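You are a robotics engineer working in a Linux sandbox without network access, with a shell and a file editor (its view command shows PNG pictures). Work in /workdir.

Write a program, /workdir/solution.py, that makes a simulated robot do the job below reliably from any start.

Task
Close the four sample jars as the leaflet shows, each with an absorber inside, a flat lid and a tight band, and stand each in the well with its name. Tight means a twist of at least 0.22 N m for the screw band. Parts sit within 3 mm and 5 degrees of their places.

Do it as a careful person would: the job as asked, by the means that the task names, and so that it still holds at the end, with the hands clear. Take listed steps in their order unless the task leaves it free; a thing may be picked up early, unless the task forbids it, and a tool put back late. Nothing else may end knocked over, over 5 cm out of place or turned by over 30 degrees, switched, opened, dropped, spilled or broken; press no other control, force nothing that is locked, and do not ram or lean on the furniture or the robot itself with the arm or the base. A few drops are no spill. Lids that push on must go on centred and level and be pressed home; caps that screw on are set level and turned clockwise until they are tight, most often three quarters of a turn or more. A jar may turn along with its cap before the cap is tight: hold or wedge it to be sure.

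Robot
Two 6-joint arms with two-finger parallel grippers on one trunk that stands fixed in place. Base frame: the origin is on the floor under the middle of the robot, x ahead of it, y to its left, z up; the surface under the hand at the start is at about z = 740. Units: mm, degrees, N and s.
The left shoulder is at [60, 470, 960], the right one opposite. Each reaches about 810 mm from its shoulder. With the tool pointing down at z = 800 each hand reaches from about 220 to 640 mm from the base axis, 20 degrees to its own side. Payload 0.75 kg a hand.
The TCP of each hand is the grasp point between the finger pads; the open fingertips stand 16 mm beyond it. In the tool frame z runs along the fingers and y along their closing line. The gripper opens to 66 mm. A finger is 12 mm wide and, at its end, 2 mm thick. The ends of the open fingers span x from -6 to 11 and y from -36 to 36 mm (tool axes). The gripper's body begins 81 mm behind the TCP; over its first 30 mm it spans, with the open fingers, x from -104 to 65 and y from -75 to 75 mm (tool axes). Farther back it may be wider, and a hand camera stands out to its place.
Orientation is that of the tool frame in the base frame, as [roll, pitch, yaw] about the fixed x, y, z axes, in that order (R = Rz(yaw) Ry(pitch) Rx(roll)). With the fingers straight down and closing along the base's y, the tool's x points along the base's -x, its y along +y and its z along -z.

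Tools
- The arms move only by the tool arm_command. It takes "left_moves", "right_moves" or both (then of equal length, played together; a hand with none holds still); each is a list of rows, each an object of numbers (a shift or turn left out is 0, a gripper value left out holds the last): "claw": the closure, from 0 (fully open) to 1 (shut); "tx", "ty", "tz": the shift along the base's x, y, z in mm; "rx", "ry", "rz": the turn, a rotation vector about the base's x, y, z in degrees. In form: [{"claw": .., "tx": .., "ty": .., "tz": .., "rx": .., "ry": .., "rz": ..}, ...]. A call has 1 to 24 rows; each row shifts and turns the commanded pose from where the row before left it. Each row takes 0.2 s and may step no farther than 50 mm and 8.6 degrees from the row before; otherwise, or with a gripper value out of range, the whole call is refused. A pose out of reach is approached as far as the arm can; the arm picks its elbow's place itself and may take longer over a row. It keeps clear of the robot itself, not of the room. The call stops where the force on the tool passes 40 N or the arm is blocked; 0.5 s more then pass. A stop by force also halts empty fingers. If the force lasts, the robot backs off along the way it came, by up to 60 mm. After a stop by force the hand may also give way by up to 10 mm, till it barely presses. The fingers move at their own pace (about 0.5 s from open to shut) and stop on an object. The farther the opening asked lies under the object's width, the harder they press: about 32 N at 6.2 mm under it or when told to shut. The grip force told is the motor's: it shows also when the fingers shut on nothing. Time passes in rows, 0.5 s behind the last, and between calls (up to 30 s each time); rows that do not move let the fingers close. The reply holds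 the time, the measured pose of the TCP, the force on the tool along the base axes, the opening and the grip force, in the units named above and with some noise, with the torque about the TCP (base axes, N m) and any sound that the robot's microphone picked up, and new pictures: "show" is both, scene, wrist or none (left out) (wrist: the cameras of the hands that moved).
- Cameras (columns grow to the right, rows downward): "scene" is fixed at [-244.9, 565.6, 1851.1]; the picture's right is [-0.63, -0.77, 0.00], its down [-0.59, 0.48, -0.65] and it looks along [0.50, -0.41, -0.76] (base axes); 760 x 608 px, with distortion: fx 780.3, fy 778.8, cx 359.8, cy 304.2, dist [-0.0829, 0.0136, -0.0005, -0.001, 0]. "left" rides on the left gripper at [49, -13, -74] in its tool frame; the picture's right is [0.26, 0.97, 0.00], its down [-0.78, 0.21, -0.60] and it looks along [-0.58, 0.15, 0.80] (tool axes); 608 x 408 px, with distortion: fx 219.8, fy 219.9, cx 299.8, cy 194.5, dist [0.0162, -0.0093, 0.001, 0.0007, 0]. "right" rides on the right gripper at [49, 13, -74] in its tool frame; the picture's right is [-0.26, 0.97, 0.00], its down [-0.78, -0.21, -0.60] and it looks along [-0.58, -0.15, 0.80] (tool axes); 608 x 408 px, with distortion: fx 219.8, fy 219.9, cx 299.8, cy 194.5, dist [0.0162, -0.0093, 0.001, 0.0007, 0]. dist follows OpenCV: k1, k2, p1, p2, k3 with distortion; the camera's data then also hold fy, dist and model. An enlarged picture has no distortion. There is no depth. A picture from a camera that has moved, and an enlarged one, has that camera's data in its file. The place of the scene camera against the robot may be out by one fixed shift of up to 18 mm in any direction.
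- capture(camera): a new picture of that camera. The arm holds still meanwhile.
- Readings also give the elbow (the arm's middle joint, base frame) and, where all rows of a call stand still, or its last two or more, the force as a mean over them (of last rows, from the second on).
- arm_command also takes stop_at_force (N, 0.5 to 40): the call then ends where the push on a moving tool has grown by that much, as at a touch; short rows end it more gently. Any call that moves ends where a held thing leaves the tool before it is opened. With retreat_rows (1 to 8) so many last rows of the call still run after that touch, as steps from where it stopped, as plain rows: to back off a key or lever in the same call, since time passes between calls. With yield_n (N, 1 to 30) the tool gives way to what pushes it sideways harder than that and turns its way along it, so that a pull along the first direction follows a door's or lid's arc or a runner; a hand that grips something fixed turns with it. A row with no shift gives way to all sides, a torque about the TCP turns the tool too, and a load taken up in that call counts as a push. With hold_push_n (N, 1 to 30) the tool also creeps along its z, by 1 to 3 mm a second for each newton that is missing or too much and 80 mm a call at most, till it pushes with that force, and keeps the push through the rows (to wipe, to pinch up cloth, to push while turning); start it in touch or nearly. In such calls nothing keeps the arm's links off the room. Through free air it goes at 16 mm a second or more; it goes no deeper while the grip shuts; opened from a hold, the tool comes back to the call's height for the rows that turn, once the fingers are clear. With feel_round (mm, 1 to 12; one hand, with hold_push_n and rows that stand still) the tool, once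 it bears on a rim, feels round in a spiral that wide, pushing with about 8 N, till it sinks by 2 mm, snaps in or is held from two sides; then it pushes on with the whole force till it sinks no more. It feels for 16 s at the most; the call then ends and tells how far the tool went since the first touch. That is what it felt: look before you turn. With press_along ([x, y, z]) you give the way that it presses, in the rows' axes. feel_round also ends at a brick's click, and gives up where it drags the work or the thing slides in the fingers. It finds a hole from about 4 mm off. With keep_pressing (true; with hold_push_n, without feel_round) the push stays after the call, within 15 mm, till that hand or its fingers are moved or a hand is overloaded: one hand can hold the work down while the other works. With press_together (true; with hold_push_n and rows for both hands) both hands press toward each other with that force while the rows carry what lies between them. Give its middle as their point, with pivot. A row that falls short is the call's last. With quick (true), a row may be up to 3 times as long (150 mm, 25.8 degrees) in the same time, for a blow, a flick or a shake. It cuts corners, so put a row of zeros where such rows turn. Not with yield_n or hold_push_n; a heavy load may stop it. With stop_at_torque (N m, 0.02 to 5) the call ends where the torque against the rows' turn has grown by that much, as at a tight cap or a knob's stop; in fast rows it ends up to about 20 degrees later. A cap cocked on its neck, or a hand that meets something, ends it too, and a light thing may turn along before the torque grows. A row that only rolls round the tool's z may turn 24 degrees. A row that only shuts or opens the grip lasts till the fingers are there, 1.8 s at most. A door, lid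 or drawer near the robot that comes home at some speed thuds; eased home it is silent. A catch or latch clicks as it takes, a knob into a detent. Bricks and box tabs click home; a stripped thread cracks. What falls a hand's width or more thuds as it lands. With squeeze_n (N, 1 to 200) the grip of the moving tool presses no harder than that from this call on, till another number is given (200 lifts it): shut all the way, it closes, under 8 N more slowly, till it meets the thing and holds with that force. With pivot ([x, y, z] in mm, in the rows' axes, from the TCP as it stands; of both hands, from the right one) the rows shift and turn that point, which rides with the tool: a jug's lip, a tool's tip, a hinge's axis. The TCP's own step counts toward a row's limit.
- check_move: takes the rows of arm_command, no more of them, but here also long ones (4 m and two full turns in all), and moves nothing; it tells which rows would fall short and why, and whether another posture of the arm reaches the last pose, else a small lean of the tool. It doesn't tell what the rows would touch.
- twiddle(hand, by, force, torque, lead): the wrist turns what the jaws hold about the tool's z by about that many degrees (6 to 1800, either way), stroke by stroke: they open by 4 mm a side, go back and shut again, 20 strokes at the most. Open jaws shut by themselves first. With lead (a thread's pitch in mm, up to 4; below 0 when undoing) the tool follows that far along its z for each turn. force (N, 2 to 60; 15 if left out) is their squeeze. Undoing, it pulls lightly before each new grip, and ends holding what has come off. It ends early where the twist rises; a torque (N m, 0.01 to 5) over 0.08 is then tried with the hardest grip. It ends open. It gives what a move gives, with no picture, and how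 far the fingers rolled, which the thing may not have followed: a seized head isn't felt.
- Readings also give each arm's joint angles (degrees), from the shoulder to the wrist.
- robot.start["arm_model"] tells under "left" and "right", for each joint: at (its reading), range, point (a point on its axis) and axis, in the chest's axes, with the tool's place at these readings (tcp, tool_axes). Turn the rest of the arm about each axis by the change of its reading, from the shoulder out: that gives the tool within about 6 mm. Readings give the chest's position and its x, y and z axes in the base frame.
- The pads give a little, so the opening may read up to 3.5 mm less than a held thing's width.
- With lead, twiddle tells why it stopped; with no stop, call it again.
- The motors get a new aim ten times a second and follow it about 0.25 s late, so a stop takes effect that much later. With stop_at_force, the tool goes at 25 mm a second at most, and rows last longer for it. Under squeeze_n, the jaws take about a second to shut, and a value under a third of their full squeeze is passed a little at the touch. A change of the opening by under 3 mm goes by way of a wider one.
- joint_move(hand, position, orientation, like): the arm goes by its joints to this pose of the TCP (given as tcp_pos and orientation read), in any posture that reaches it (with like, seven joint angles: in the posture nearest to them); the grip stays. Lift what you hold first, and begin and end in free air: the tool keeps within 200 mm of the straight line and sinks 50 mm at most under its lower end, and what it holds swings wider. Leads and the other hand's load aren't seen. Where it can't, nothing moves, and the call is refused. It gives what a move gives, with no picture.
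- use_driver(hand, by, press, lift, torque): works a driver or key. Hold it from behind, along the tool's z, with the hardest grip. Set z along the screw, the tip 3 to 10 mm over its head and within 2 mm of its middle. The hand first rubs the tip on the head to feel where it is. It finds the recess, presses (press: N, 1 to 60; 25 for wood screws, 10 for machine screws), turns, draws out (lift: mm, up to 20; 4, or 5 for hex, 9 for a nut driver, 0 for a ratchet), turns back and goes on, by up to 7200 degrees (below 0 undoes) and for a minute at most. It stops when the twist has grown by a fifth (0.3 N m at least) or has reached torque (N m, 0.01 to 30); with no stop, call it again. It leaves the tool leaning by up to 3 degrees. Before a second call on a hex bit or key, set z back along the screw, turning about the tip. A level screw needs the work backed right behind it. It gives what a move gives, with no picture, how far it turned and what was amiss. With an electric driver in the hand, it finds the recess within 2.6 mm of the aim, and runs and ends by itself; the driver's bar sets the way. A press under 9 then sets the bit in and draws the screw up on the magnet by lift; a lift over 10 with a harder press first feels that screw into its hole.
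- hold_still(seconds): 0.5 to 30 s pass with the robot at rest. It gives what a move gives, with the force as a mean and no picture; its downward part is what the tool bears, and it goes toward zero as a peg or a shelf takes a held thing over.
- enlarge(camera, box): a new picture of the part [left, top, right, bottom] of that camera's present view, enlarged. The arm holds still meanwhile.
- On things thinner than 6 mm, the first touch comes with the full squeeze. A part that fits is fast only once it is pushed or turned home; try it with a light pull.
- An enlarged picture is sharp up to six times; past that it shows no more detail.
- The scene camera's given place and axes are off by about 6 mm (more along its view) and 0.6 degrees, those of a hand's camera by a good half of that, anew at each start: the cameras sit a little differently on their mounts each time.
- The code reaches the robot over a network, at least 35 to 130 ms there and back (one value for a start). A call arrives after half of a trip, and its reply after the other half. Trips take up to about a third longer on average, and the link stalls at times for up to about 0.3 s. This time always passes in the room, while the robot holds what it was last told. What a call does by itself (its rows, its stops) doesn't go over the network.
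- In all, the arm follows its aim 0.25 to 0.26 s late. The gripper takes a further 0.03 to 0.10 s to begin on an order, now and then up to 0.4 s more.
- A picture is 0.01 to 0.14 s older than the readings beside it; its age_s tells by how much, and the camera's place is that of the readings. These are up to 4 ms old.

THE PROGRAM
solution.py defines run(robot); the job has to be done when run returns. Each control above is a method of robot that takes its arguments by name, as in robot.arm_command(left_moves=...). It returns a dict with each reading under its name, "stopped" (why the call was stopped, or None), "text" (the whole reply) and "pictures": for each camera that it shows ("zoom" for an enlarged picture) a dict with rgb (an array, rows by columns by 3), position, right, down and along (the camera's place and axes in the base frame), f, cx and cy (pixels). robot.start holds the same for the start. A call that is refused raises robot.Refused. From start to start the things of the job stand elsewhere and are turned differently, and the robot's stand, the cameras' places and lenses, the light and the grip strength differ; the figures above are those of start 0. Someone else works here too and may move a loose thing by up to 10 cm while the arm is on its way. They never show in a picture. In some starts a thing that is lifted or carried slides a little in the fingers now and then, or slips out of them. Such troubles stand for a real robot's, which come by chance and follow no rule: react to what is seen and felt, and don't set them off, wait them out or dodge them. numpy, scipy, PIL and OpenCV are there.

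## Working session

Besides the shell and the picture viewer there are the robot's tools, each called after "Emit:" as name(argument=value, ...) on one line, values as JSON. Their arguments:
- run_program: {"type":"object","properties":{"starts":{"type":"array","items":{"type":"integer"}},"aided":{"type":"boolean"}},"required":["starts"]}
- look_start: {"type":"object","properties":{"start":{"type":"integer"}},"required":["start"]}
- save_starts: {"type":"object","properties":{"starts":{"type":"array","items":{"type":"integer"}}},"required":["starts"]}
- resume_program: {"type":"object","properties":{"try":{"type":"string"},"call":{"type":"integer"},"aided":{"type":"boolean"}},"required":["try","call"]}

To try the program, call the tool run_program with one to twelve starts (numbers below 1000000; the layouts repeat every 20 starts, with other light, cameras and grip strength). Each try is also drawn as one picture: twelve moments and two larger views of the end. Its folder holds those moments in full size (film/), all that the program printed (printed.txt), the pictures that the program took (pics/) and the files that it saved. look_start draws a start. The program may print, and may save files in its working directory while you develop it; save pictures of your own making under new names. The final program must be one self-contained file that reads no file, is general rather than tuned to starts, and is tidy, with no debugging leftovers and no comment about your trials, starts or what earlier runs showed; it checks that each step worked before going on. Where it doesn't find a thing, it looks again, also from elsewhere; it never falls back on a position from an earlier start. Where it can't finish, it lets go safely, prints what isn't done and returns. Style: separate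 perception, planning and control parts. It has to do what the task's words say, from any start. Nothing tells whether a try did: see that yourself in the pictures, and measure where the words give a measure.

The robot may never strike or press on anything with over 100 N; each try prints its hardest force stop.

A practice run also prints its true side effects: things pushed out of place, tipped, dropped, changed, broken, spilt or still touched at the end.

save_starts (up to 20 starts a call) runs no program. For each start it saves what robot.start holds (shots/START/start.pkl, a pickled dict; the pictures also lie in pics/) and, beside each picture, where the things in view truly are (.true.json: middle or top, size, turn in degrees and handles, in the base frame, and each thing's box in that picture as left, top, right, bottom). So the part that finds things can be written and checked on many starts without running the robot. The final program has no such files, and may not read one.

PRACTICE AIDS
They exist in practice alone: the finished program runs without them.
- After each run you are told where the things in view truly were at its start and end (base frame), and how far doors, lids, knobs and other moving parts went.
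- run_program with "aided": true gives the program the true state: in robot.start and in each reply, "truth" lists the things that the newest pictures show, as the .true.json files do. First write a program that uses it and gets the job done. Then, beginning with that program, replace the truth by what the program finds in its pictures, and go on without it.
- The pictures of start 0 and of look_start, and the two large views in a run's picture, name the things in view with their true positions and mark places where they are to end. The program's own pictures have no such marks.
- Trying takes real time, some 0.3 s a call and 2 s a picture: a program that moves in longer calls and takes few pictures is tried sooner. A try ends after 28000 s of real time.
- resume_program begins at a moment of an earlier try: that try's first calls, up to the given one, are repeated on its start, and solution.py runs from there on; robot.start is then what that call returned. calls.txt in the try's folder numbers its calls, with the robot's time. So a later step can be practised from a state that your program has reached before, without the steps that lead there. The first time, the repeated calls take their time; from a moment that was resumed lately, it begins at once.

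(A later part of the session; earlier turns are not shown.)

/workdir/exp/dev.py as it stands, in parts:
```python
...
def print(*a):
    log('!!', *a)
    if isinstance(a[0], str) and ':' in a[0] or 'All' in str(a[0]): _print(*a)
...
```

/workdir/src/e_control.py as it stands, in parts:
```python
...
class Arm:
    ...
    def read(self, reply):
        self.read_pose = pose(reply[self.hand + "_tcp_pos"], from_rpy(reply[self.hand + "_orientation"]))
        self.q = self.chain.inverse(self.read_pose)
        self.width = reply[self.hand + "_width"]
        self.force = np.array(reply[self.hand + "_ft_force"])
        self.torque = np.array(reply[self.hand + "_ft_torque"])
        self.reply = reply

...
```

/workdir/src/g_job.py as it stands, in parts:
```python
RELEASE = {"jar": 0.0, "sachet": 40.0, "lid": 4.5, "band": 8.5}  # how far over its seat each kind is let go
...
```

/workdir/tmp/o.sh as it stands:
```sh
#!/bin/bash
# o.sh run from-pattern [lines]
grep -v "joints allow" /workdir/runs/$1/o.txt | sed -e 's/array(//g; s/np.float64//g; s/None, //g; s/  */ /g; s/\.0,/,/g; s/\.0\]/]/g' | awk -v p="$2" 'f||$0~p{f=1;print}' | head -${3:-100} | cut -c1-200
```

```bash
cd /workdir; awk 'NR%8==1' tmp/mon.txt | head -14 | tr '\n' ';'; echo; for r in runs/032_*; do tail -n 1 $r/o.txt; done; cat > tmp/rel.py <<'E'
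import re,sys,glob,numpy as np
rows=[]
for f in sorted(glob.glob(f'/workdir/runs/{sys.argv[1]}_*/o.txt')):
    L=open(f).read().split('\n'); out=[]
    for i,l in enumerate(L):
        m=re.match(r'  RELEASE (\w+) (lid|band) \[(.*?)\] tilt (\S+) .*(\[[-\d., ]+\]|None)$',l)
        if m:
            nxt=next((x for x in L[i+1:i+14] if x.startswith('  seated')),'')
            t=re.search(r"\('(\w+)'.*'tilt', ([\d.]+)",nxt); ok=bool(t and t[1]==m[2] and float(t[2])<2.8)
            d=eval(m[5]); p=np.array(eval(m[3])); b=np.arctan2(p[1]-(470 if m[1]=='left' else -470),p[0]-60)
            if d and abs(d[0])<6 and abs(d[1])<6:
                r=d[0]*np.cos(b)+d[1]*np.sin(b); s=-d[0]*np.sin(b)+d[1]*np.cos(b); rows.append((m[1]=='left',m[2]=='band',r,s,d[2],ok)); out.append(f"{m[1][0].upper() if m[1]=='left' else ''}{m[2][0]}({r:.1f},{s:.1f},{d[2]:.0f}){'' if ok else 'X'}")
            else: out.append(m[2][0]+'?'+('' if ok else 'X'))
    print(f.split('/')[-2][-3:],' '.join(out))
R=np.array(rows,float)
for l in (0,1):
  for b in (0,1):
    S=R[(R[:,0]==l)&(R[:,1]==b)]
    if len(S): print('left' if l else 'right','band' if b else 'lid',len(S),'mean',S[:,2:].mean(0).round(2),'sd',S[:,2:5].std(0).round(2))
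E
python tmp/rel.py 032
```

```text
14:34:17 361 0 0.16;14:38:17 1259 24 1.29;14:42:17 1421 24 0.55;14:46:17 1424 24 0.31;14:50:17 1403 24 0.45;14:54:18 1403 24 0.51;14:58:18 1435 24 0.36;15:02:18 1452 24 0.26;15:06:18 1181 18 0.31;15:10:18 630 6 0.06;15:14:19 509 3 0.00;15:18:19 361 0 0.06;
end real 2473 cpu 158 calls 1467 pics 272
end real 1771 cpu 67 calls 1113 pics 197
end real 1835 cpu 83 calls 1103 pics 202
end real 2236 cpu 76 calls 1319 pics 213
end real 1872 cpu 117 calls 1116 pics 218
end real 1673 cpu 75 calls 1052 pics 193
end real 1804 cpu 82 calls 1145 pics 214
end real 1762 cpu 73 calls 1087 pics 198
100 b?X l(-0.8,-0.6,33) l(0.0,0.0,33) b?X l(-1.9,1.2,33)X Ll(-2.9,-2.8,31)X Ll(0.7,-2.1,34)X Ll(2.1,-3.6,31)X Ll(-0.7,-2.1,33)X Ll(-1.4,-2.8,31)X Ll(0.7,-2.1,32) b?X b? b?X b? b(0.0,0.0,9)
101 l(0.8,0.6,35) l(-1.8,1.3,34)X Ll(-0.7,-2.1,33) l(2.2,0.4,34)X Ll(-1.0,3.5,35)X Ll(-0.3,4.2,35)X Ll(-2.4,3.4,33)X Ll(0.4,3.6,31) l(0.9,0.5,33) b(-0.8,-0.6,11) b(0.9,-1.8,10)X Lb(-0.7,0.7,11)X Lb(-2.8,-0.0,10) b(0.8,0.6,8) b?
102 l(-1.3,0.5,32) l(0.8,0.6,32) l(2.2,0.0,32)X l(0.5,-0.9,35) b(-1.4,0.4,10)X Lb(0.7,-0.7,10) b? b(1.4,-0.2,15) Ll(-2.1,2.4,34) b(0.9,-1.8,13)X Lb(1.7,-1.0,11)X Lb(-1.4,-0.4,2)
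103 b?X l(-0.8,-0.5,33) l(0.4,-0.9,34) l(-0.6,0.8,33) l(-0.5,0.9,32) b(-0.3,-1.4,7) b? b(0.0,0.0,9) b(1.3,-0.4,11)X Lb(1.0,1.7,11)X Lb(3.6,0.1,11)X Lb(3.3,1.5,12)X Lb(2.2,-0.2,12)
104 b?X l(-4.0,-1.1,32)X Ll(-0.8,-3.5,31)X Ll(-1.5,-4.2,32) l(0.3,-2.2,35)X Ll(-1.7,2.7,33) l(-0.5,0.9,33) Ll(0.7,-2.1,30)X Ll(0.7,0.7,33) b(-2.6,-1.5,9) b(0.0,0.0,11) b(0.0,0.0,9)X Lb(-0.3,1.4,12)X Lb(0.0,0.0,11)
106 b?X l(0.8,0.5,32) l(0.0,0.0,33) l(-1.4,0.2,31) l(-0.9,-0.5,31) b? b(-0.4,0.9,9)X Lb(-0.8,0.6,11)X Lb(0.6,0.8,2) b(-0.6,0.8,11) b(0.0,0.0,8)
107 b?X l(2.2,0.1,33) l(-2.2,0.1,33) l(-0.8,-0.6,31) l(-1.4,0.4,34) b(0.9,0.5,13)X Lb(0.0,0.0,11) b? b(2.2,0.3,16)X Lb(-2.2,0.5,12)X Lb(0.1,-1.4,12)X Lb(4.4,-1.0,12)X Lb(0.8,-0.6,12)X Lb(2.0,0.9,9)X Lb(0.0,0.0,10) b(0.4,1.4,13)
108 b?X l(0.9,0.5,34) l(-0.4,0.9,33) l(-0.8,-0.6,33) l(-0.5,0.9,33) b(0.9,0.5,10) b(1.3,-0.5,10) b(1.4,-0.2,9) b?X b?X b?
right lid 30 mean [-0.28  0.12 32.97  0.8 ] sd [1.34 0.78 1.08]
right band 22 mean [ 0.29 -0.14 10.5   0.64] sd [1.05 0.84 2.23]
left lid 17 mean [-0.59 -0.42 32.47  0.41] sd [1.29 2.93 1.46]
left band 20 mean [ 0.62  0.15 10.2   0.4 ] sd [1.81 0.84 2.86]
```

```bash
cd /workdir; tmp/o.sh 032_start101 '===== tighten' 50 | cut -c1-130; tmp/o.sh 032_start103 '===== tighten' 75 | grep -E "roll|!!|grip 0" | cut -c1-110 | awk 'NR>7'
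```

```text
===== tighten ['pumpkin'] call 829 real 1212 cpu 64
pic 178 t=1342 call=831 tighten/examine/look_in
pic 179 t=1342 call=832 tighten/examine
 holder ([416.3, 82. , 766.5]), 70.2, 63, (0.94)) TRUE ([411, 80, 753], 70, 0)
 seated ('band', [433.8, 26.4, 816.3]), 'tilt', 0.1, 'q', 0.97) TRUE ([428, 24, 809], -121, 0)
 grip 66.0 -> 66.0 at [429.32 39.03 891.89] lean 15 F [ 13.8 -15.2 -2.1] q [50. 37. 69. -1. 60. -4.]
pic 180 t=1350 call=836 tighten
 refit ('band', [434.8, 24.9, 816.7]), 'tilt', 0, 'q', 0.97) moved [ 1. -1.5 0.4] TRUE ([428, 24, 809], -121, 0)
 trim [-0.44 0.36 -1.34] F [-14.2 17.1 -1.2]
 grip 0.0 -> 57.9 at [434.34 25.31 821.84] lean 0 F [ 1. -2.7 3.1] q [ 51. 58. 41. -1. 82. 132.]
 roll [435.5 24.6 821.2] F [-7. 7. 4.] M 0.06 w 57.9 (809, -161.0) (779, -23.0)
 roll [435.8 25.1 820.6] F [ 8. -10. 6.] M 0.11 w 57.9 (808, 160.0) (779, -27.0)
 roll [435.9 25.1 820. ] F [ 9. -13. 8.] M 0.1 w 57.9 (808, 120.0) (779, -27.0)
 roll [436. 24.8 819.2] F [ 16. -20. 10.] M 0.12 w 57.9 (807, 80.0) (779, -27.0)
 roll [436.1 25.1 818.5] F [ 12. -16. 8.] M 0.05 w 57.9 (807, 39.0) (779, -27.0)
 roll [436. 25.2 818. ] F [ 9. -14. 6.] M 0.06 w 57.9 (807, -1.0) (779, -28.0)
 roll [435.2 25.2 818.4] F [-4. 4. 2.] M 0.05 w 57.9 (807, -41.0) (779, -47.0)
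 grip 66.0 -> 66.0 at [434.64 26.12 819.74] lean 0 F [-5. 5.3 -2.3] q [ 51. 57. 43. -2. 80. -148.]
pic 181 t=1400 call=863 tighten
 refit ('band', [436.1, 26. , 814.2]), 'tilt', 0.1, 'q', 0.98) moved [ 1.3 1.1 -2.4] TRUE ([430, 25, 806], -41, 0)
 trim [-0.32 -0.46 1.24] F [-20.9 24.1 0.6]
 grip 0.0 -> 57.6 at [435.78 25.36 821.98] lean 1 F [-7.6 7.8 3.7] q [ 51. 57. 43. -2. 79. 131.]
 roll [435. 24.5 820.5] F [ 0. -1. 6.] M 0.04 w 57.6 (806, -80.0) (779, -47.0)
 roll [434.8 24.7 820. ] F [-2. 2. 8.] M 0.09 w 57.6 (806, -120.0) (779, -47.0)
 roll [436.8 24.9 816.4] F [ 8. -10. 17.] M 0.08 w 57.5 (805, -140.0) (779, -47.0)
 roll [437.1 25.2 816.1] F [-20. 23. 10.] M 0.24 w 57.4 (805, -158.0) (779, -53.0)
 roll [437. 23.9 815.5] F [-3. 1. 14.] M 0.4 w 57.3 (805, -177.0) (779, -71.0)
 roll [436.9 23.8 814. ] F [-6. 6. 15.] M 0.42 w 57.0 (805, 165.0) (779, -89.0)
 grip 66.0 -> 65.9 at [434.56 26.74 819.94] lean 1 F [-17.8 20.5 -1.9] q [ 51. 57. 44. -2. 80. -28.]
===== tighten ['beet'] call 888 real 1317 cpu 64
pic 182 t=1447 call=891 tighten/examine/look_in
pic 183 t=1447 call=892 tighten/examine
 holder ([415.9, 81.6, 766.3]), 70.3, 100, (0.85)) TRUE ([411, 80, 753], 70, 0)
 seated ('band', [465.6, 113.2, 816.1]), 'tilt', 0.1, 'q', 0.98) TRUE ([461, 111, 809], -92, 0)
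 grip 66.0 -> 65.9 at [454.75 125.56 890.06] lean 15 F [ 15.2 -12.9 -1.7] q [42. 28. 84. -1. 54. -4.]
pic 184 t=1455 call=896 tighten
 refit ('band', [466.6, 111.9, 816.7]), 'tilt', 0.1, 'q', 0.99) moved [ 1. -1.3 0.6] TRUE ([461, 111, 809], -92, 0)
 trim [ 0.27 -0.02 0.06] F [ 6.7 -8. 3.5]
 grip 0.0 -> 57.6 at [467.08 111.67 823.01] lean 1 F [ 7.6 -7.8 6. ] q [ 42. 46. 64. -2. 70. 132.]
 roll [466.4 111.2 820.9] F [ 10. -10. 10.] M 0.08 w 57.4 (809, -132.0) (779, -107.0)
 roll [466. 111.5 820.4] F [-4. 3. 6.] M 0.04 w 57.4 (808, -173.0) (779, -107.0)
 roll [465.8 111.5 820.3] F [ 0. -2. 6.] M 0.06 w 57.4 (808, 147.0) (779, -107.0)
 roll [465.6 111.5 820. ] F [-8. 5. 4.] M 0.01 w 57.4 (808, 107.0) (780, -107.0)
 roll [465.4 112.3 819.5] F [ 7. -6. 7.] M 0.09 w 57.6 (808, 67.0) (780, -108.0)
 roll [465.5 112.5 819.2] F [-4. 2. 4.] M 0.03 w 57.6 (807, 27.0) (780, -112.0)
 roll [465.7 112.4 819. ] F [-7. 6. 3.] M 0.04 w 57.6 (807, -13.0) (780, -149.0)
 grip 66.0 -> 66.1 at [465.04 113.84 819.38] lean 0 F [-8.6 8.8 -1.4] q [ 42. 46. 64. -2. 70. -148.]
pic 185 t=1495 call=918 tighten
 refit ('band', [466.7, 112.5, 814.1]), 'tilt', 0.1, 'q', 0.99) moved [ 0.1 0.6 -2.6] TRUE ([461, 111, 807], -12, 0)
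 trim [ 0.4 -0.14 4.87] F [ 3.8 -3.3 -1.4]
 roll [410.6 28.9 819.4] F [ 10. -14. 9.] M 0.09 w 57.4 (807, 90.0) (779, -127.0)
 grip 0.0 -> 57.4 at [409.71 28.95 817.67] lean 1 F [ 5.5 -5.8 1.6] q [ 52. 51. 55. -1. 73. 135.]
 roll [410. 27.9 817. ] F [ 6. -6. 6.] M 0.04 w 57.4 (807, 50.0) (779, -130.0)
 roll [409.9 28.3 816.6] F [ 4. -5. 5.] M 0.07 w 57.4 (806, 10.0) (779, -131.0)
 roll [411.5 28.2 813.9] F [-0. 3. 12.] M 0.09 w 57.0 (806, -8.0) (779, -131.0)
 roll [411.3 28. 813.7] F [-2. 4. 11.] M 0.04 w 57.0 (806, -27.0) (779, -132.0)
 roll [411.3 27.5 813.3] F [-2. 2. 13.] M 0.1 w 56.9 (806, -47.0) (779, -132.0)
 roll [412.2 28.1 812. ] F [ 6. -9. 15.] M 0.22 w 56.9 (805, -65.0) (779, -138.0)
 roll [412. 28. 811.5] F [-3. 7. 11.] M 0.18 w 56.9 (805, -85.0) (779, -157.0)
 roll [411.8 27.5 810.6] F [ 7. -8. 15.] M 0.34 w 56.9 (805, -104.0) (779, -176.0)
 roll [411.5 27.6 810.1] F [ 0. 1. 14.] M 0.28 w 56.9 (805, -124.0) (779, 164.0)
 roll [411.7 28.3 809.7] F [-3. 4. 12.] M 0.16 w 56.9 (805, -144.0) (779, 145.0)
 roll [411.8 28.5 809.4] F [-3. 7. 12.] M 0.24 w 56.9 (805, -163.0) (779, 125.0)
 roll [411.8 29. 808.9] F [-14. 19. 9.] M 0.21 w 56.9 (805, 177.0) (779, 105.0)
 grip 0.0 -> 58.3 at [410.62 30.55 818.06] lean 0 F [-1.3 1.6 1.2] q [ 52. 51. 55. -0. 74. 135.]
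 roll [411.2 27. 810.4] F [ 2. -4. 12.] M 0.28 w 57.0 (805, 164.0) (779, 93.0)
 roll [410.4 27.3 809.3] F [-8. 9. 10.] M 0.2 w 57.0 (805, 146.0) (779, 75.0)
 roll [409.9 27.5 809. ] F [-14. 17. 10.] M 0.15 w 57.0 (805, 126.0) (779, 55.0)
 roll [410.1 28.3 808. ] F [ 3. -8. 13.] M 0.23 w 57.0 (805, 108.0) (779, 37.0)
 roll [410.3 29. 807.8] F [-9. 10. 10.] M 0.16 w 57.0 (805, 88.0) (779, 17.0)
 roll [410.7 29.1 807.5] F [-11. 14. 9.] M 0.25 w 57.0 (805, 69.0) (779, -2.0)
 roll [411.2 29.5 807.2] F [ 3. -4. 12.] M 0.22 w 57.0 (805, 49.0) (779, -22.0)
 roll [411.9 30.2 806.5] F [-10. 12. 9.] M 0.23 w 57.0 (805, 29.0) (779, -42.0)
 roll [412.9 30.1 805.5] F [ 5. -7. 9.] M 0.24 w 56.5 (805, 9.0) (779, -61.0)
 roll [411.6 29.3 805.5] F [-6. 6. 7.] M 0.06 w 56.5 (805, -12.0) (779, -82.0)
 roll [411.9 29. 805.4] F [-15. 18. 6.] M 0.11 w 56.5 (805, -31.0) (779, -102.0)
 roll [412.6 28.5 805.3] F [ 11. -17. 13.] M 0.29 w 56.2 (805, -51.0) (779, -121.0)
 roll [412.6 28.4 805.3] F [-12. 14. 5.] M 0.13 w 56.2 (805, -72.0) (779, -142.0)
 roll [412.9 27.6 805.2] F [-0. -1. 7.] M 0.09 w 56.2 (805, -92.0) (779, -162.0)
 grip 0.0 -> 57.7 at [408.02 34.14 819.06] lean 1 F [ 14.7 -19.3 0.7] q [ 52. 50. 57. -1. 73. 135.]
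 roll [409.5 30.9 815.9] F [-0. -3. 11.] M 0.24 w 56.9 (805, -105.0) (779, -175.0)
 roll [409.1 31. 815.7] F [ 0. -3. 13.] M 0.27 w 56.9 (805, -125.0) (779, 165.0)
 roll [408.4 31.5 815.4] F [-9. 10. 8.] M 0.09 w 56.9 (805, -145.0) (779, 145.0)
 roll [409. 31.9 815. ] F [ 6. -9. 13.] M 0.26 w 56.9 (805, -164.0) (779, 126.0)
 roll [409.1 32.3 815. ] F [-0. 0. 11.] M 0.3 w 57.1 (805, 176.0) (779, 106.0)
 roll [409. 32.7 814.5] F [-11. 14. 7.] M 0.15 w 57.1 (805, 157.0) (779, 87.0)
 roll [409.5 32.7 814.5] F [-12. 15. 8.] M 0.18 w 57.1 (805, 137.0) (779, 67.0)
 roll [409.8 32.7 814.3] F [-4. 6. 10.] M 0.29 w 57.1 (805, 117.0) (779, 47.0)
 roll [409.5 32.6 814.3] F [-10. 13. 7.] M 0.15 w 57.1 (806, 97.0) (779, 27.0)
 roll [410.8 33.4 813.3] F [-16. 20. 6.] M 0.19 w 57.1 (805, 77.0) (779, 7.0)
 roll [411. 33. 813.1] F [ 6. -7. 9.] M 0.11 w 57.1 (805, 57.0) (779, -13.0)
 roll [410.1 31.7 812.9] F [-0. 0. 8.] M 0.14 w 57.1 (805, 36.0) (779, -33.0)
 roll [411.2 31.5 813.2] F [ 9. -12. 12.] M 0.22 w 57.1 (805, 17.0) (779, -53.0)
 roll [411.5 31.6 812.8] F [ 7. -8. 8.] M 0.16 w 57.1 (805, -3.0) (779, -73.0)
!! Setback: the band on the beet jar is not tight.
```

```bash
cd /workdir; ls; ls runs | tail -20; wc -l src/*.py; cat mk.sh
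```

```text
exp
mk.sh
pics
runs
shots
solution.py
src
src_029
start0
tmp
026_start25
026_start32
026_start33
026_start38
027_start1
027_start5
028_start5
029_start1
029_start12
029_start5
030_start12
031_start12
032_start100
032_start101
032_start102
032_start103
032_start104
032_start106
032_start107
032_start108
  165 src/a_geometry.py
  249 src/b_perception.py
  317 src/b_things.py
   54 src/b_ztable.py
   71 src/c_calibration.py
  276 src/d_planning.py
  223 src/e_control.py
  201 src/f_scout.py
  329 src/g_job.py
 1885 total
#!/bin/bash
# ./mk.sh -> final file; ./mk.sh dev [more] -> with development hooks
cd /workdir; cat src/[a-g]_*.py > solution.py; for e in "$@"; do cat exp/$e.py >> solution.py; done; python -c "import ast;ast.parse(open('solution.py').read())"; python -m pyflakes solution.py 2>/dev/null | head
```

```bash
cd /workdir; cat src/g_job.py
```

```text
RELEASE = {"jar": 0.0, "sachet": 40.0, "lid": 4.5, "band": 8.5}  # how far over its seat each kind is let go
TIGHT = 0.36  # N m as read, which includes the wrist's own friction


class Missing(Setback):
    """A thing was looked for everywhere in vain."""


class Job:
    """The leaflet's steps, each with its check."""

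    def __init__(self, robot):
        self.scout = Scout(robot)
        self.turned = dict.fromkeys(WELLS, 0.0)

    def attempt(self, step, *arguments, tries=4):
        """Run a step until it goes through; tells whether it did."""
        for _ in range(tries):
            try:
                step(*arguments)
                return True
            except Setback as setback:
                print(f"Setback: {setback}.")
                self.recover()
                if isinstance(setback, Missing):
                    break
        return False

    def recover(self):
        """Get the working hand empty and into free air."""
        arm = self.scout.arms[self.scout.active or "left"]
        for _ in range(3):
            try:
                if arm.held and arm.width > GRIPS[arm.held.kind].widths[0]:
                    arm.rise(30.0)
                    self.put_aside(arm)
                else:
                    arm.held = None
                    arm.grip(arm.opening)
                    arm.rise(40.0)
                return
            except Setback as setback:
                print(f"Setback: {setback}.")

    # ---- picking up and putting down

    def choose(self, kind, name, goal):
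        """An arm, and a loose thing of this kind, seen by it from close by, that is easy to take to goal."""
        scout = self.scout
        hands = sorted(HANDS, key=lambda hand: hand != HAND_FOR[kind])
        searches = [(hands[:1], (0, 0)), (hands, (-35, 30)), (hands, (30, -35))]
        while scout.known(kind, name) or searches:
            if not scout.known(kind, name):
                scout.survey(*searches.pop(0))
            options = []
            for hand in hands:
                if cheapest(options)[0] > 25:
                    options += [(min(plan_grasp(scout.bodies[hand], scout.relief([thing.position, goal]), thing, goal)[0],
                                     30 + thing.apart(scout.arms[hand].chain.shoulder) / 100)
                                 + 20 * max(0, 0.85 - thing.quality), (hand, thing)) for thing in scout.known(kind, name)]
            if options:
                hand, thing = cheapest(options)[1]
                seen = scout.inspect(scout.use(hand), thing)
                if seen:
                    return scout.arms[hand], seen
        raise Missing(f"no {kind} is to be found")

    def pick(self, arm, thing, goal, lift=25.0):
        scout, grip = self.scout, GRIPS[thing.kind]
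        relief = scout.relief([thing.position, goal])
        T = need(plan_grasp(arm.body, relief, thing, goal), f"no way to grasp the {thing.kind}")
        arm.travel(shifted(T, hover_height(thing) * thing.axis), scout.relief())
        if abs(arm.width - grip.opening) > 3:
            arm.grip(grip.opening)
        seen = refit(arm.look(thing.position, 45.0), thing, (3, 3, 1.5), 0.3 if thing.tilt < 4 else 2.0)
        if seen is None:
            raise Setback(f"the {thing.kind} is no longer where it was")
        arm.approach(shifted(T, seen.position - thing.position), within=1.0, tall=grip.tall, back=3 * thing.axis)
        if not grip.widths[0] < arm.grip(0.0, squeeze_n=grip.squeeze) < grip.widths[1]:
            raise Setback(f"the fingers missed the {thing.kind}")
        arm.held = seen.at(inv(arm.pose) @ seen.pose)
        arm.held.pose[1, 3] = 0.0
        scout.loose = [old for old in scout.loose if old is not thing]
        arm.rise(lift)

    def check_hold(self, arm):
        """Make sure that the thing is still held, and see how it now lies in the fingers."""
        held = arm.held
        if held.kind != "sachet" and arm.width > GRIPS[held.kind].widths[0]:
            held = find_held(arm.look(apply(arm.pose, held.position - 8 * held.axis), 50.0), arm.pose, held)
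        if held is None or arm.width < GRIPS[held.kind].widths[0]:
            raise Setback(f"the {arm.held.kind} is not in the fingers as it should be")
        arm.held = held

    def bring_over(self, arm, goal, height):
        """Carry the held thing to height above goal; gives the tool pose for letting go at goal."""
        relief = self.scout.relief([goal])
        T = need(plan_release(arm.body, relief, arm.held, goal), f"no way to put the {arm.held.kind} down")
        arm.travel(shifted(T, height * UP), self.scout.relief())
        self.check_hold(arm)
        return levelled(T, arm.held, goal)

    def let_go(self, arm):
        width, arm.held = min(OPEN, arm.width + 9), None
        arm.grip(width)
        arm.rise(35.0)

    def put_aside(self, arm, spot=None):
        if spot is None:
            spot = need(plan_parking(arm.body, self.scout.relief(), arm.held.at(arm.pose)), "no free spot")
        thing = arm.held.at(pose(spot))
        arm.approach(self.bring_over(arm, spot + UP, 20.0), within=3.0, tall=1.0)
        self.let_go(arm)
        self.scout.note(thing, True)

    # ---- the holder

    def clear_way(self, place):
        scout = self.scout
        for _ in range(8):
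            things = in_the_way(scout.table, scout.holder, place, scout.loose)
            if not things:
                return
            arm = scout.use(HAND_FOR[things[0].kind])
            seen = scout.inspect(arm, things[0])
            if seen and in_the_way(scout.table, scout.holder, place, [seen]):
                barred = corridor(scout.table, scout.holder, place, 20.0)
                spot = need(plan_parking(arm.body, scout.relief([seen.position]), seen, barred), "no free spot")
                self.pick(arm, seen, spot)
                self.put_aside(arm, spot)
        raise Setback("the holder's way is not clear")

    def fetch_holder(self):
        """Draw the holder to where both hands can work at all its wells."""
        scout = self.scout
        place = plan_working_place(scout.bodies, scout.table, scout.holder, scout.loose)
        if place is scout.holder:
            return
        for _ in range(4):
            self.clear_way(place)
            arm = scout.use("left")
            view = scout.look(arm, (place + scout.holder)[:3, 3] / 2 - (40, 0, 0), distance=320.0)
            scout.refit_holder(view, 30.0)
            scout.take_in(view, 220.0)
            if not in_the_way(scout.table, scout.holder, place, scout.loose):
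                break
        scout.look_at_holder(arm)
        shift = (place - scout.holder)[:3, 3]
        T = need(plan_drag(arm.body, scout.relief(holder=False), scout.holder, shift), "no way to grasp the holder")
        arm.grip(52.0)
        arm.travel(shifted(T, 25 * UP), scout.relief())
        arm.approach(T, within=2.0, tall=1.5)
        if not 27 < arm.grip(0.0, squeeze_n=200) < 37:
            raise Setback("the fingers missed the holder")
        arm.slide(shifted(T, shift), step=6.0, learn=False)
        scout.holder = place
        arm.grip(50.0)
        arm.rise(35.0)
        scout.look_at_holder(arm)
        if reach_cost(scout.bodies, scout.holder) > reach_cost(scout.bodies, place) + 2.5:
            raise Setback("the holder is not yet in reach")

    def return_holder(self):
        scout, arm = self.scout, self.scout.use("left")
        arm.grip(OPEN)
        for _ in range(6):
            scout.look_at_holder(arm)
            if norm((scout.holder - scout.home)[:2, 3]) < 22:
                return
            relief = scout.relief()
            start, end = need(plan_push(arm.body, relief, scout.holder, scout.home), "no way to push the holder")
            arm.travel(start, relief)
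            arm.slide(end, step=5.0, learn=False)
            way = (end - start)[:3, 3]
            arm.slide(shifted(end, -8 * unit(way)), learn=False)
            arm.rise(30.0)
            scout.set_holder(shifted(scout.holder, way - 10 * unit(way)))
        raise Setback("the holder is not back in its place")

    # ---- the leaflet's steps

    def stand_jar(self, name):
        scout = self.scout
        goal, jar = scout.seat(name, "jar"), scout.stacks[name].pop("jar", None)
        arm, jar = (scout.use("left"), jar) if jar else self.choose("jar", name, goal)
        self.pick(arm, jar, goal)
        T = self.bring_over(arm, goal, 32.0)
        arm.slide(shifted(T, 25 * UP), step=3.0)
        self.insert(arm, name)
        scout.stacks[name]["jar"] = arm.held.at(pose(scout.seat(name, "jar")))
        self.let_go(arm)
        if not scout.sits_well(name, scout.examine(arm, name, ["jar"]), "jar"):
            raise Setback(f"the {name} jar does not stand in its well")

    def insert(self, arm, name):
        """Let the held jar down into its well from just above it."""
        scout = self.scout
        for _ in range(4):
            self.check_hold(arm)
            fit = scout.refit_holder(arm.look(), 10.0)
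            mouth = well(fit.pose if fit else scout.holder, name)
            foot, top = apply(arm.held.pose, [0, 0, -arm.held.below]), arm.pose
            if not arm.sink(foot, mouth - 4 * UP):
                arm.feel_round(3.0)
            depth = mouth[2] - apply(arm.pose, foot)[2]
            if depth > 3:
                if arm.aim_known:
                    arm.slide(shifted(arm.pose, (depth - 16.5) * UP), step=2.0, learn=False)
                if mouth[2] - apply(arm.pose, foot)[2] > 12:
                    return
            arm.rise(max(depth, 0) + 12.0)
            arm.slide(levelled(top, arm.held, mouth + (arm.held.below + 7) * UP), step=4.0)
        raise Setback(f"the {name} jar does not go into its well")

    def lay_on(self, arm, thing, name):
        """Fetch a sachet, lid or band, or lift one that lies askew, and let it go just over its seat."""
        scout, kind = self.scout, thing.kind
        goal = scout.seat(name, kind) + RELEASE[kind] * UP
        if thing.apart(goal) < 15:
            self.pick(arm, thing, goal, 12.0)
            self.check_hold(arm)
        else:
            self.pick(arm, thing, goal)
            self.bring_over(arm, goal, 25.0 if kind == "sachet" else 16.0)
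        scout.refit_holder(arm.look(), 10.0)
        now = scout.seat(name, kind) + RELEASE[kind] * UP
        goal = now if norm((now - goal)[:2]) > 2 else (now + goal) / 2
        point = apply(carried_frame(arm.held), [0, 0, 0 if kind == "sachet" else -arm.held.below])
        arm.approach(levelled(arm.pose, arm.held, goal), point, *((0.8, 1.5) if kind == "sachet" else (0.3, 0.8)))
        self.let_go(arm)

    def add_sachet(self, name):
        scout = self.scout
        arm, sachet = self.choose("sachet", None, scout.seat(name, "sachet") + RELEASE["sachet"] * UP)
        self.lay_on(arm, sachet, name)
        if covered_filling(scout.look_in(arm, name, -8), scout.stacks[name]["jar"]) < 150:
            raise Setback(f"no sachet lies in the {name} jar")

    def cover(self, name, kinds):
        """Build up a jar to the first of these kinds. The left hand, which can stand upright there, mends what lies askew."""
        scout, arm = self.scout, self.scout.use("right")
        for _ in range(7):
            top = scout.examine(arm, name, kinds)
            if top is None:
                raise Setback(f"the {name} jar is not ready for its {kinds[0]}")
            if scout.sits_well(name, top, kinds[0]):
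                return
            if top.kind == "jar" or scout.sits_well(name, top, top.kind):
                kind = kinds[kinds.index(top.kind) - 1]
                arm, thing = self.choose(kind, None, scout.seat(name, kind) + RELEASE[kind] * UP)
                self.lay_on(arm, thing, name)
            elif arm.hand == "left":
                self.lay_on(arm, scout.stacks[name].pop(top.kind), name)
            else:
                arm = scout.use("left")
        raise Setback(f"the {kinds[0]} does not sit level on the {name} jar")

    def add_lid(self, name):
        self.cover(name, ["lid", "jar"])

    def add_band(self, name):
        self.cover(name, ["band", "lid", "jar"])

    def tighten(self, name):
        """Turn the band clockwise, stroke by stroke, until it holds against the twist."""
        scout, arm = self.scout, self.scout.use("left")
        band = scout.examine(arm, name, ["band"])
        arm.grip(OPEN)
        for _ in range(4):
            if not scout.sits_well(name, band, "band"):
                raise Setback(f"no band sits level on the {name} jar")
            R = tool_axes(bearing(arm.body, band.position)) @ rot_z(-135)
            arm.travel(pose(band.position + 29 * UP, R), scout.relief())
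            band = refit(arm.look(band.position, 45.0), band, (3, 3, 3), 0.3)
            if band:
                arm.approach(pose(band.position + 6.5 * UP, R), within=0.6, tall=0.8)
                if not 56.3 < arm.grip(0.0, squeeze_n=200) < 60.5:
                    raise Setback("the fingers missed the band")
                if self.stroke(arm, name):
                    return
        raise Setback(f"the band on the {name} jar is not tight")

    def stroke(self, arm, name):
        """Turn the held band as far as the wrist goes, and let go. True once it is tight.

        Toward the end the jar is pressed onto the well's floor, so that it does not turn along."""
        depth, torques = 0.0, [0.0, 0.0]
        while arm.q[5] > -125 and min(torques[-2:]) < TIGHT:
            late = self.turned[name] - 340
            wanted, angle = (6.0, 40.0) if late < 0 else (min(17.0 + 3 * (late // 60), 23.0), 20.0)
            if wanted != depth:
                arm.press(wanted - depth)
                depth = wanted
            torques.append(arm.roll(angle, angle / 5))
            self.turned[name] += angle
        arm.press(-depth - 2)
        arm.grip(OPEN)
        arm.aim_known = False
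        arm.rise(30.0)
        return min(torques[-2:]) >= TIGHT

    def work(self):
        """Do the job; gives what is left undone."""
        scout = self.scout
        if not (self.attempt(scout.calibrate, tries=2) and self.attempt(scout.survey, tries=2)):
            return ["everything: the holder was not found"]
        self.attempt(self.fetch_holder)
        undone = {}
        for step, hand, words in ((self.stand_jar, "left", "is not in its well"), (self.add_sachet, "left", "has no absorber"),
                                  (self.add_lid, "right", "has no lid"), (self.add_band, "right", "has no band"),
                                  (self.tighten, "left", "is not tight")):
            shoulder = scout.arms[hand].chain.shoulder
            self.attempt(lambda: scout.look_at_holder(scout.use(hand)))
            for name in sorted(WELLS, key=lambda name: -norm(well(scout.holder, name) - shoulder)):
                if name not in undone and not self.attempt(step, name):
                    undone[name] = f"the {name} jar {words}"
        if not self.attempt(self.return_holder):
            undone["holder"] = "the holder is not back in its place"
        return list(undone.values())


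def run(robot):
    job = Job(robot)
    undone = job.work()
    for hand in HANDS:
        job.attempt(job.scout.rest, hand)
    print("Not done: " + "; ".join(undone) + "." if undone else "All four jars are closed and stand in their wells.")
```

```bash
cd /workdir; cat src/f_scout.py
```

```text
# ============================================================================= job

HAND_FOR = {"jar": "left", "sachet": "left", "lid": "right", "band": "right"}
SURVEY = {"left": [(310, 90), (600, 110), (600, 410), (440, 410), (290, 410)],
          "right": [(290, -290), (440, -110), (600, -290), (440, -340)]}


def need(option, trouble):
    """The choice of a (cost, choice) pair, if there is a usable one."""
    if not np.isfinite(option[0]):
        raise Setback(trouble)
    return option[1]


class Scout:
    """Knows where things are, and takes the hands' cameras to look."""

    def __init__(self, robot):
        self.arms = {hand: Arm(robot, hand, Body(robot.start, hand)) for hand in HANDS}
        self.bodies = {hand: arm.body for hand, arm in self.arms.items()}
        self.table, self.holder, self.home = Table(), None, None
        self.loose, self.stacks = [], {name: {} for name in WELLS}
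        self.active = None

    def relief(self, leave_out=(), holder=True):
        """The heights of all, bar the things that stand at these points."""
        things = self.loose + [thing for stack in self.stacks.values() for thing in stack.values()]
        things = [thing for thing in things if all(thing.apart(point) > 10 for point in leave_out)]
        return Relief(self.table, self.holder if holder else None, things)

    def use(self, hand):
        """That arm, with the other one out of its way."""
        if self.active not in (None, hand):
            self.rest(self.active)
        self.active = hand
        return self.arms[hand]

    def rest(self, hand):
        arm = self.arms[hand]
        arm.travel(pose(arm.chain.shoulder * [0, 1, 0] + [330, 0, 1000], tool_axes(0)), self.relief())

    def look(self, arm, target, half=None, distance=180.0, lean=0.0, turn=0.0):
        relief, heading = self.relief(), bearing(arm.body, target) + turn
        arm.travel(need(plan_view(arm.body, relief, target, distance, lean, heading), "no place to look from"), relief)
        return arm.look(target, half)

    def calibrate(self):
        calibration = Calibration(self.bodies)
        for hand, arm in self.arms.items():
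            self.rest(hand)
            for turn in range(0, 100, 25):
                view = arm.look(apply(arm.pose, [0, 0, TIP_Z]), 45.0)
                view.free[:] = 1
                tips = find_fingertips(view, arm.pose, arm.width)
                if tips is not None:
                    calibration.add_fingertips(hand, view, tips)
                    break
                arm.move(arm.pose @ pose((0, 0, 10), rot_z(25)))
        calibration.solve()
        near, yaws = self.search_holder(4.0).position, range(0, 360, 6)
        for hand in HANDS:
            arm, tilt = self.use(hand), 4.0
            for T in calibration_views(arm.body, np.r_[near[:2], HOLDER_Z], 6):
                arm.travel(T, self.relief())
                view = arm.look()
                fit = find_holder(view, near, 20 * tilt, yaws, tilt) or find_holder(view, near, 130.0, tilt=4.0)
                if fit:
                    calibration.add_holder(hand, arm.q, view, fit, norm((fit.position - near)[:2]) > 10 * tilt)
                    calibration.solve()
                    self.holder, tilt = calibration.holder(), 2.0
                    near, yaws = self.holder[:3, 3], calibration.places[-1][2] + np.array([-8, 0, 8])
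            if sum(sighting[0] == hand for sighting in calibration.sightings) < 4:
                raise Setback(f"the {hand} camera saw too little of the holder")
        self.home = self.holder

    def search_holder(self, tilt):
        arm = self.use("left")
        for x, y in ((480, 70), (400, 70), (540, 0), (540, 170)):
            target = np.array([x, y, HOLDER_Z])
            fit = find_holder(self.look(arm, target, distance=340.0), target, 140.0, tilt=tilt)
            if fit:
                return fit
        raise Setback("the holder is not to be seen")

    def refit_holder(self, view, radius):
        """Bring the holder's place up to date from a picture that should show it within radius."""
        for stack in self.stacks.values():
            for thing in stack.values():
                view.hide(thing.hull(), 1.5)
        fits = [fit_outline(view, HOLDER_OUTLINE, self.holder, reach, [8, 8, 2, 0.4, 0.4, 4]) for reach in (3.0, 7.0, radius)]
        fit = max(fits, key=lambda fit: fit.count)
        if fit.support < 0.7:
            fit = find_holder(view, self.holder[:3, 3], radius, azimuth(self.holder[:3, 0]) + np.arange(-24, 25, 6))
        if fit and fit.count > 60:
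            self.set_holder(pose(fit.position, rot_z(azimuth(fit.pose[:3, 0]))))
            return fit

    def set_holder(self, holder):
        for stack in self.stacks.values():
            stack.update({kind: thing.at(holder @ inv(self.holder) @ thing.pose) for kind, thing in stack.items()})
        self.holder = holder

    def look_at_holder(self, arm):
        for turn, radius in ((0, 20.0), (40, 60.0), (-40, 120.0)):
            view = self.look(arm, self.holder[:3, 3], distance=200 + radius, turn=turn)
            if self.refit_holder(view, radius):
                return view
        raise Setback("the holder is not where it was")

    def look_in(self, arm, name, lean, turn=0.0):
        return self.look(arm, well(self.holder, name) + 34 * UP, 55.0, 170.0, lean, turn)

    def examine(self, arm, name, kinds):
        """What tops a well, as this hand sees it: a thing of the first of these kinds that is there, or None."""
        stack = self.stacks[name]
        for turn in (0, 45, -45):
            view = self.look_in(arm, name, 15 if "band" in kinds else 0, turn)
            self.refit_holder(arm.look(), 10.0)
            for rank, kind in enumerate(kinds):
                thing = find_seated(view, kind, well(self.holder, name), name)
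                if thing:
                    self.stacks[name] = {under: stack[under] for under in stack if under not in kinds[:rank]} | {kind: thing}
                    return thing
            if turn == 0:
                self.look_at_holder(arm)

    def seat(self, name, kind):
        """Where a thing of this kind belongs, going by what it comes to lie on."""
        under = self.stacks[name].get({"sachet": "jar", "lid": "jar", "band": "lid"}.get(kind))
        mouth = well(self.holder, name)
        return np.r_[(under.position if under else mouth)[:2], mouth[2] + SEATED.get(kind, 0.0)]

    def sits_well(self, name, thing, kind):
        """Whether what tops a well is of this kind and lies level at its height."""
        return bool(thing and thing.kind == kind and thing.tilt < 2.8 and thing.position[2] < self.seat(name, kind)[2] + 3)

    def note(self, thing, sure):
        """Enter a loose thing in the list, in place of an earlier or worse sighting of it."""
        same = [old for old in self.loose if old.kind == thing.kind and old.name == thing.name
                and (thing.name or old.apart(thing.position) < 25)]
        if sure or all(old.quality < thing.quality or old.apart(thing.position) > 35 for old in same):
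            self.loose = [old for old in self.loose if old not in same] + [thing]

    def may_be(self, thing):
        """Whether a loose thing can be what and where it seems to be."""
        jars = [jar for jar in self.loose if jar.kind == "jar" and thing.kind != "jar"]
        others = jars + [old for old in self.loose if thing.kind == "sachet" and old.kind != "sachet"]
        others += [old for old in self.loose if (thing.kind, old.kind) == ("lid", "band") and old.quality > thing.quality - 0.1]
        others += [jar for stack in self.stacks.values() for jar in stack.values()]
        cell = self.table.cells(thing.position)
        return (self.table.heights[cell] < BOARD_Z + 15 and all(old.apart(thing.position) > 40 for old in others)
                and not self.table.hull(holder_corners(self.holder))[cell]
                and not (thing.kind == "jar" and self.stacks[thing.name])
                and (thing.kind != "sachet" or self.table.boards[cell]))

    def take_in(self, view, radius=300.0):
        """Note all loose things that a wide picture shows."""
        x, y = view.camera[:2, 3] + (40, 0)
        found = spot_jars(view, np.array([x, y, 781.0]), radius)
        found += find_bands(view, np.array([x, y, 762.0]), radius)
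        found += find_lids(view, np.array([x, y, 768.3]), radius, STANDING["lid"][:1])
        found += [mark.at(shifted(mark.pose, 8 * UP)) for mark in spot_sachets(view, np.array([x, y, 760.0]), radius)]
        for thing in found:
            if self.may_be(thing):
                self.note(thing, False)

    def survey(self, hands=HANDS, shift=(0, 0)):
        views = []
        for hand in hands:
            arm = self.use(hand)
            for point in SURVEY[hand]:
                target, side = np.r_[np.add(point, shift), 750.0], np.sign(arm.chain.shoulder[1])
                views.append(self.look(arm, target, distance=340.0, turn=-15 * side - bearing(arm.body, target)))
        if not self.table.boards.any():
            for view in views:
                self.table.add(view)
            self.table.read(self.holder)
        for view in views:
            self.take_in(view)

    def known(self, kind, name=None):
        return [thing for thing in self.loose if thing.kind == kind and thing.name == name]

    def inspect(self, arm, thing):
        """A close look at a loose thing. If it is not there, the neighbourhood is looked over instead."""
        lean = {"jar": 0, "lid": 0, "band": 15, "sachet": 20}[thing.kind]
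        facing = wrap(azimuth(-thing.pose[:3, 0]) - bearing(arm.body, thing.position)) if thing.kind == "sachet" else 0
        for turn in (0, 30):
            view = self.look(arm, thing.position, 60.0, lean=lean, turn=facing + turn)
            seen = find_near(view, thing.kind, thing.position, 30.0, thing.name)
            if seen:
                break
        self.loose = [old for old in self.loose if old is not thing]
        if seen:
            self.note(seen, True)
        else:
            self.take_in(self.look(arm, thing.position, distance=320.0))
            self.loose = [old for old in self.loose if old.kind != thing.kind or old.apart(thing.position) > 20]
        return seen
```

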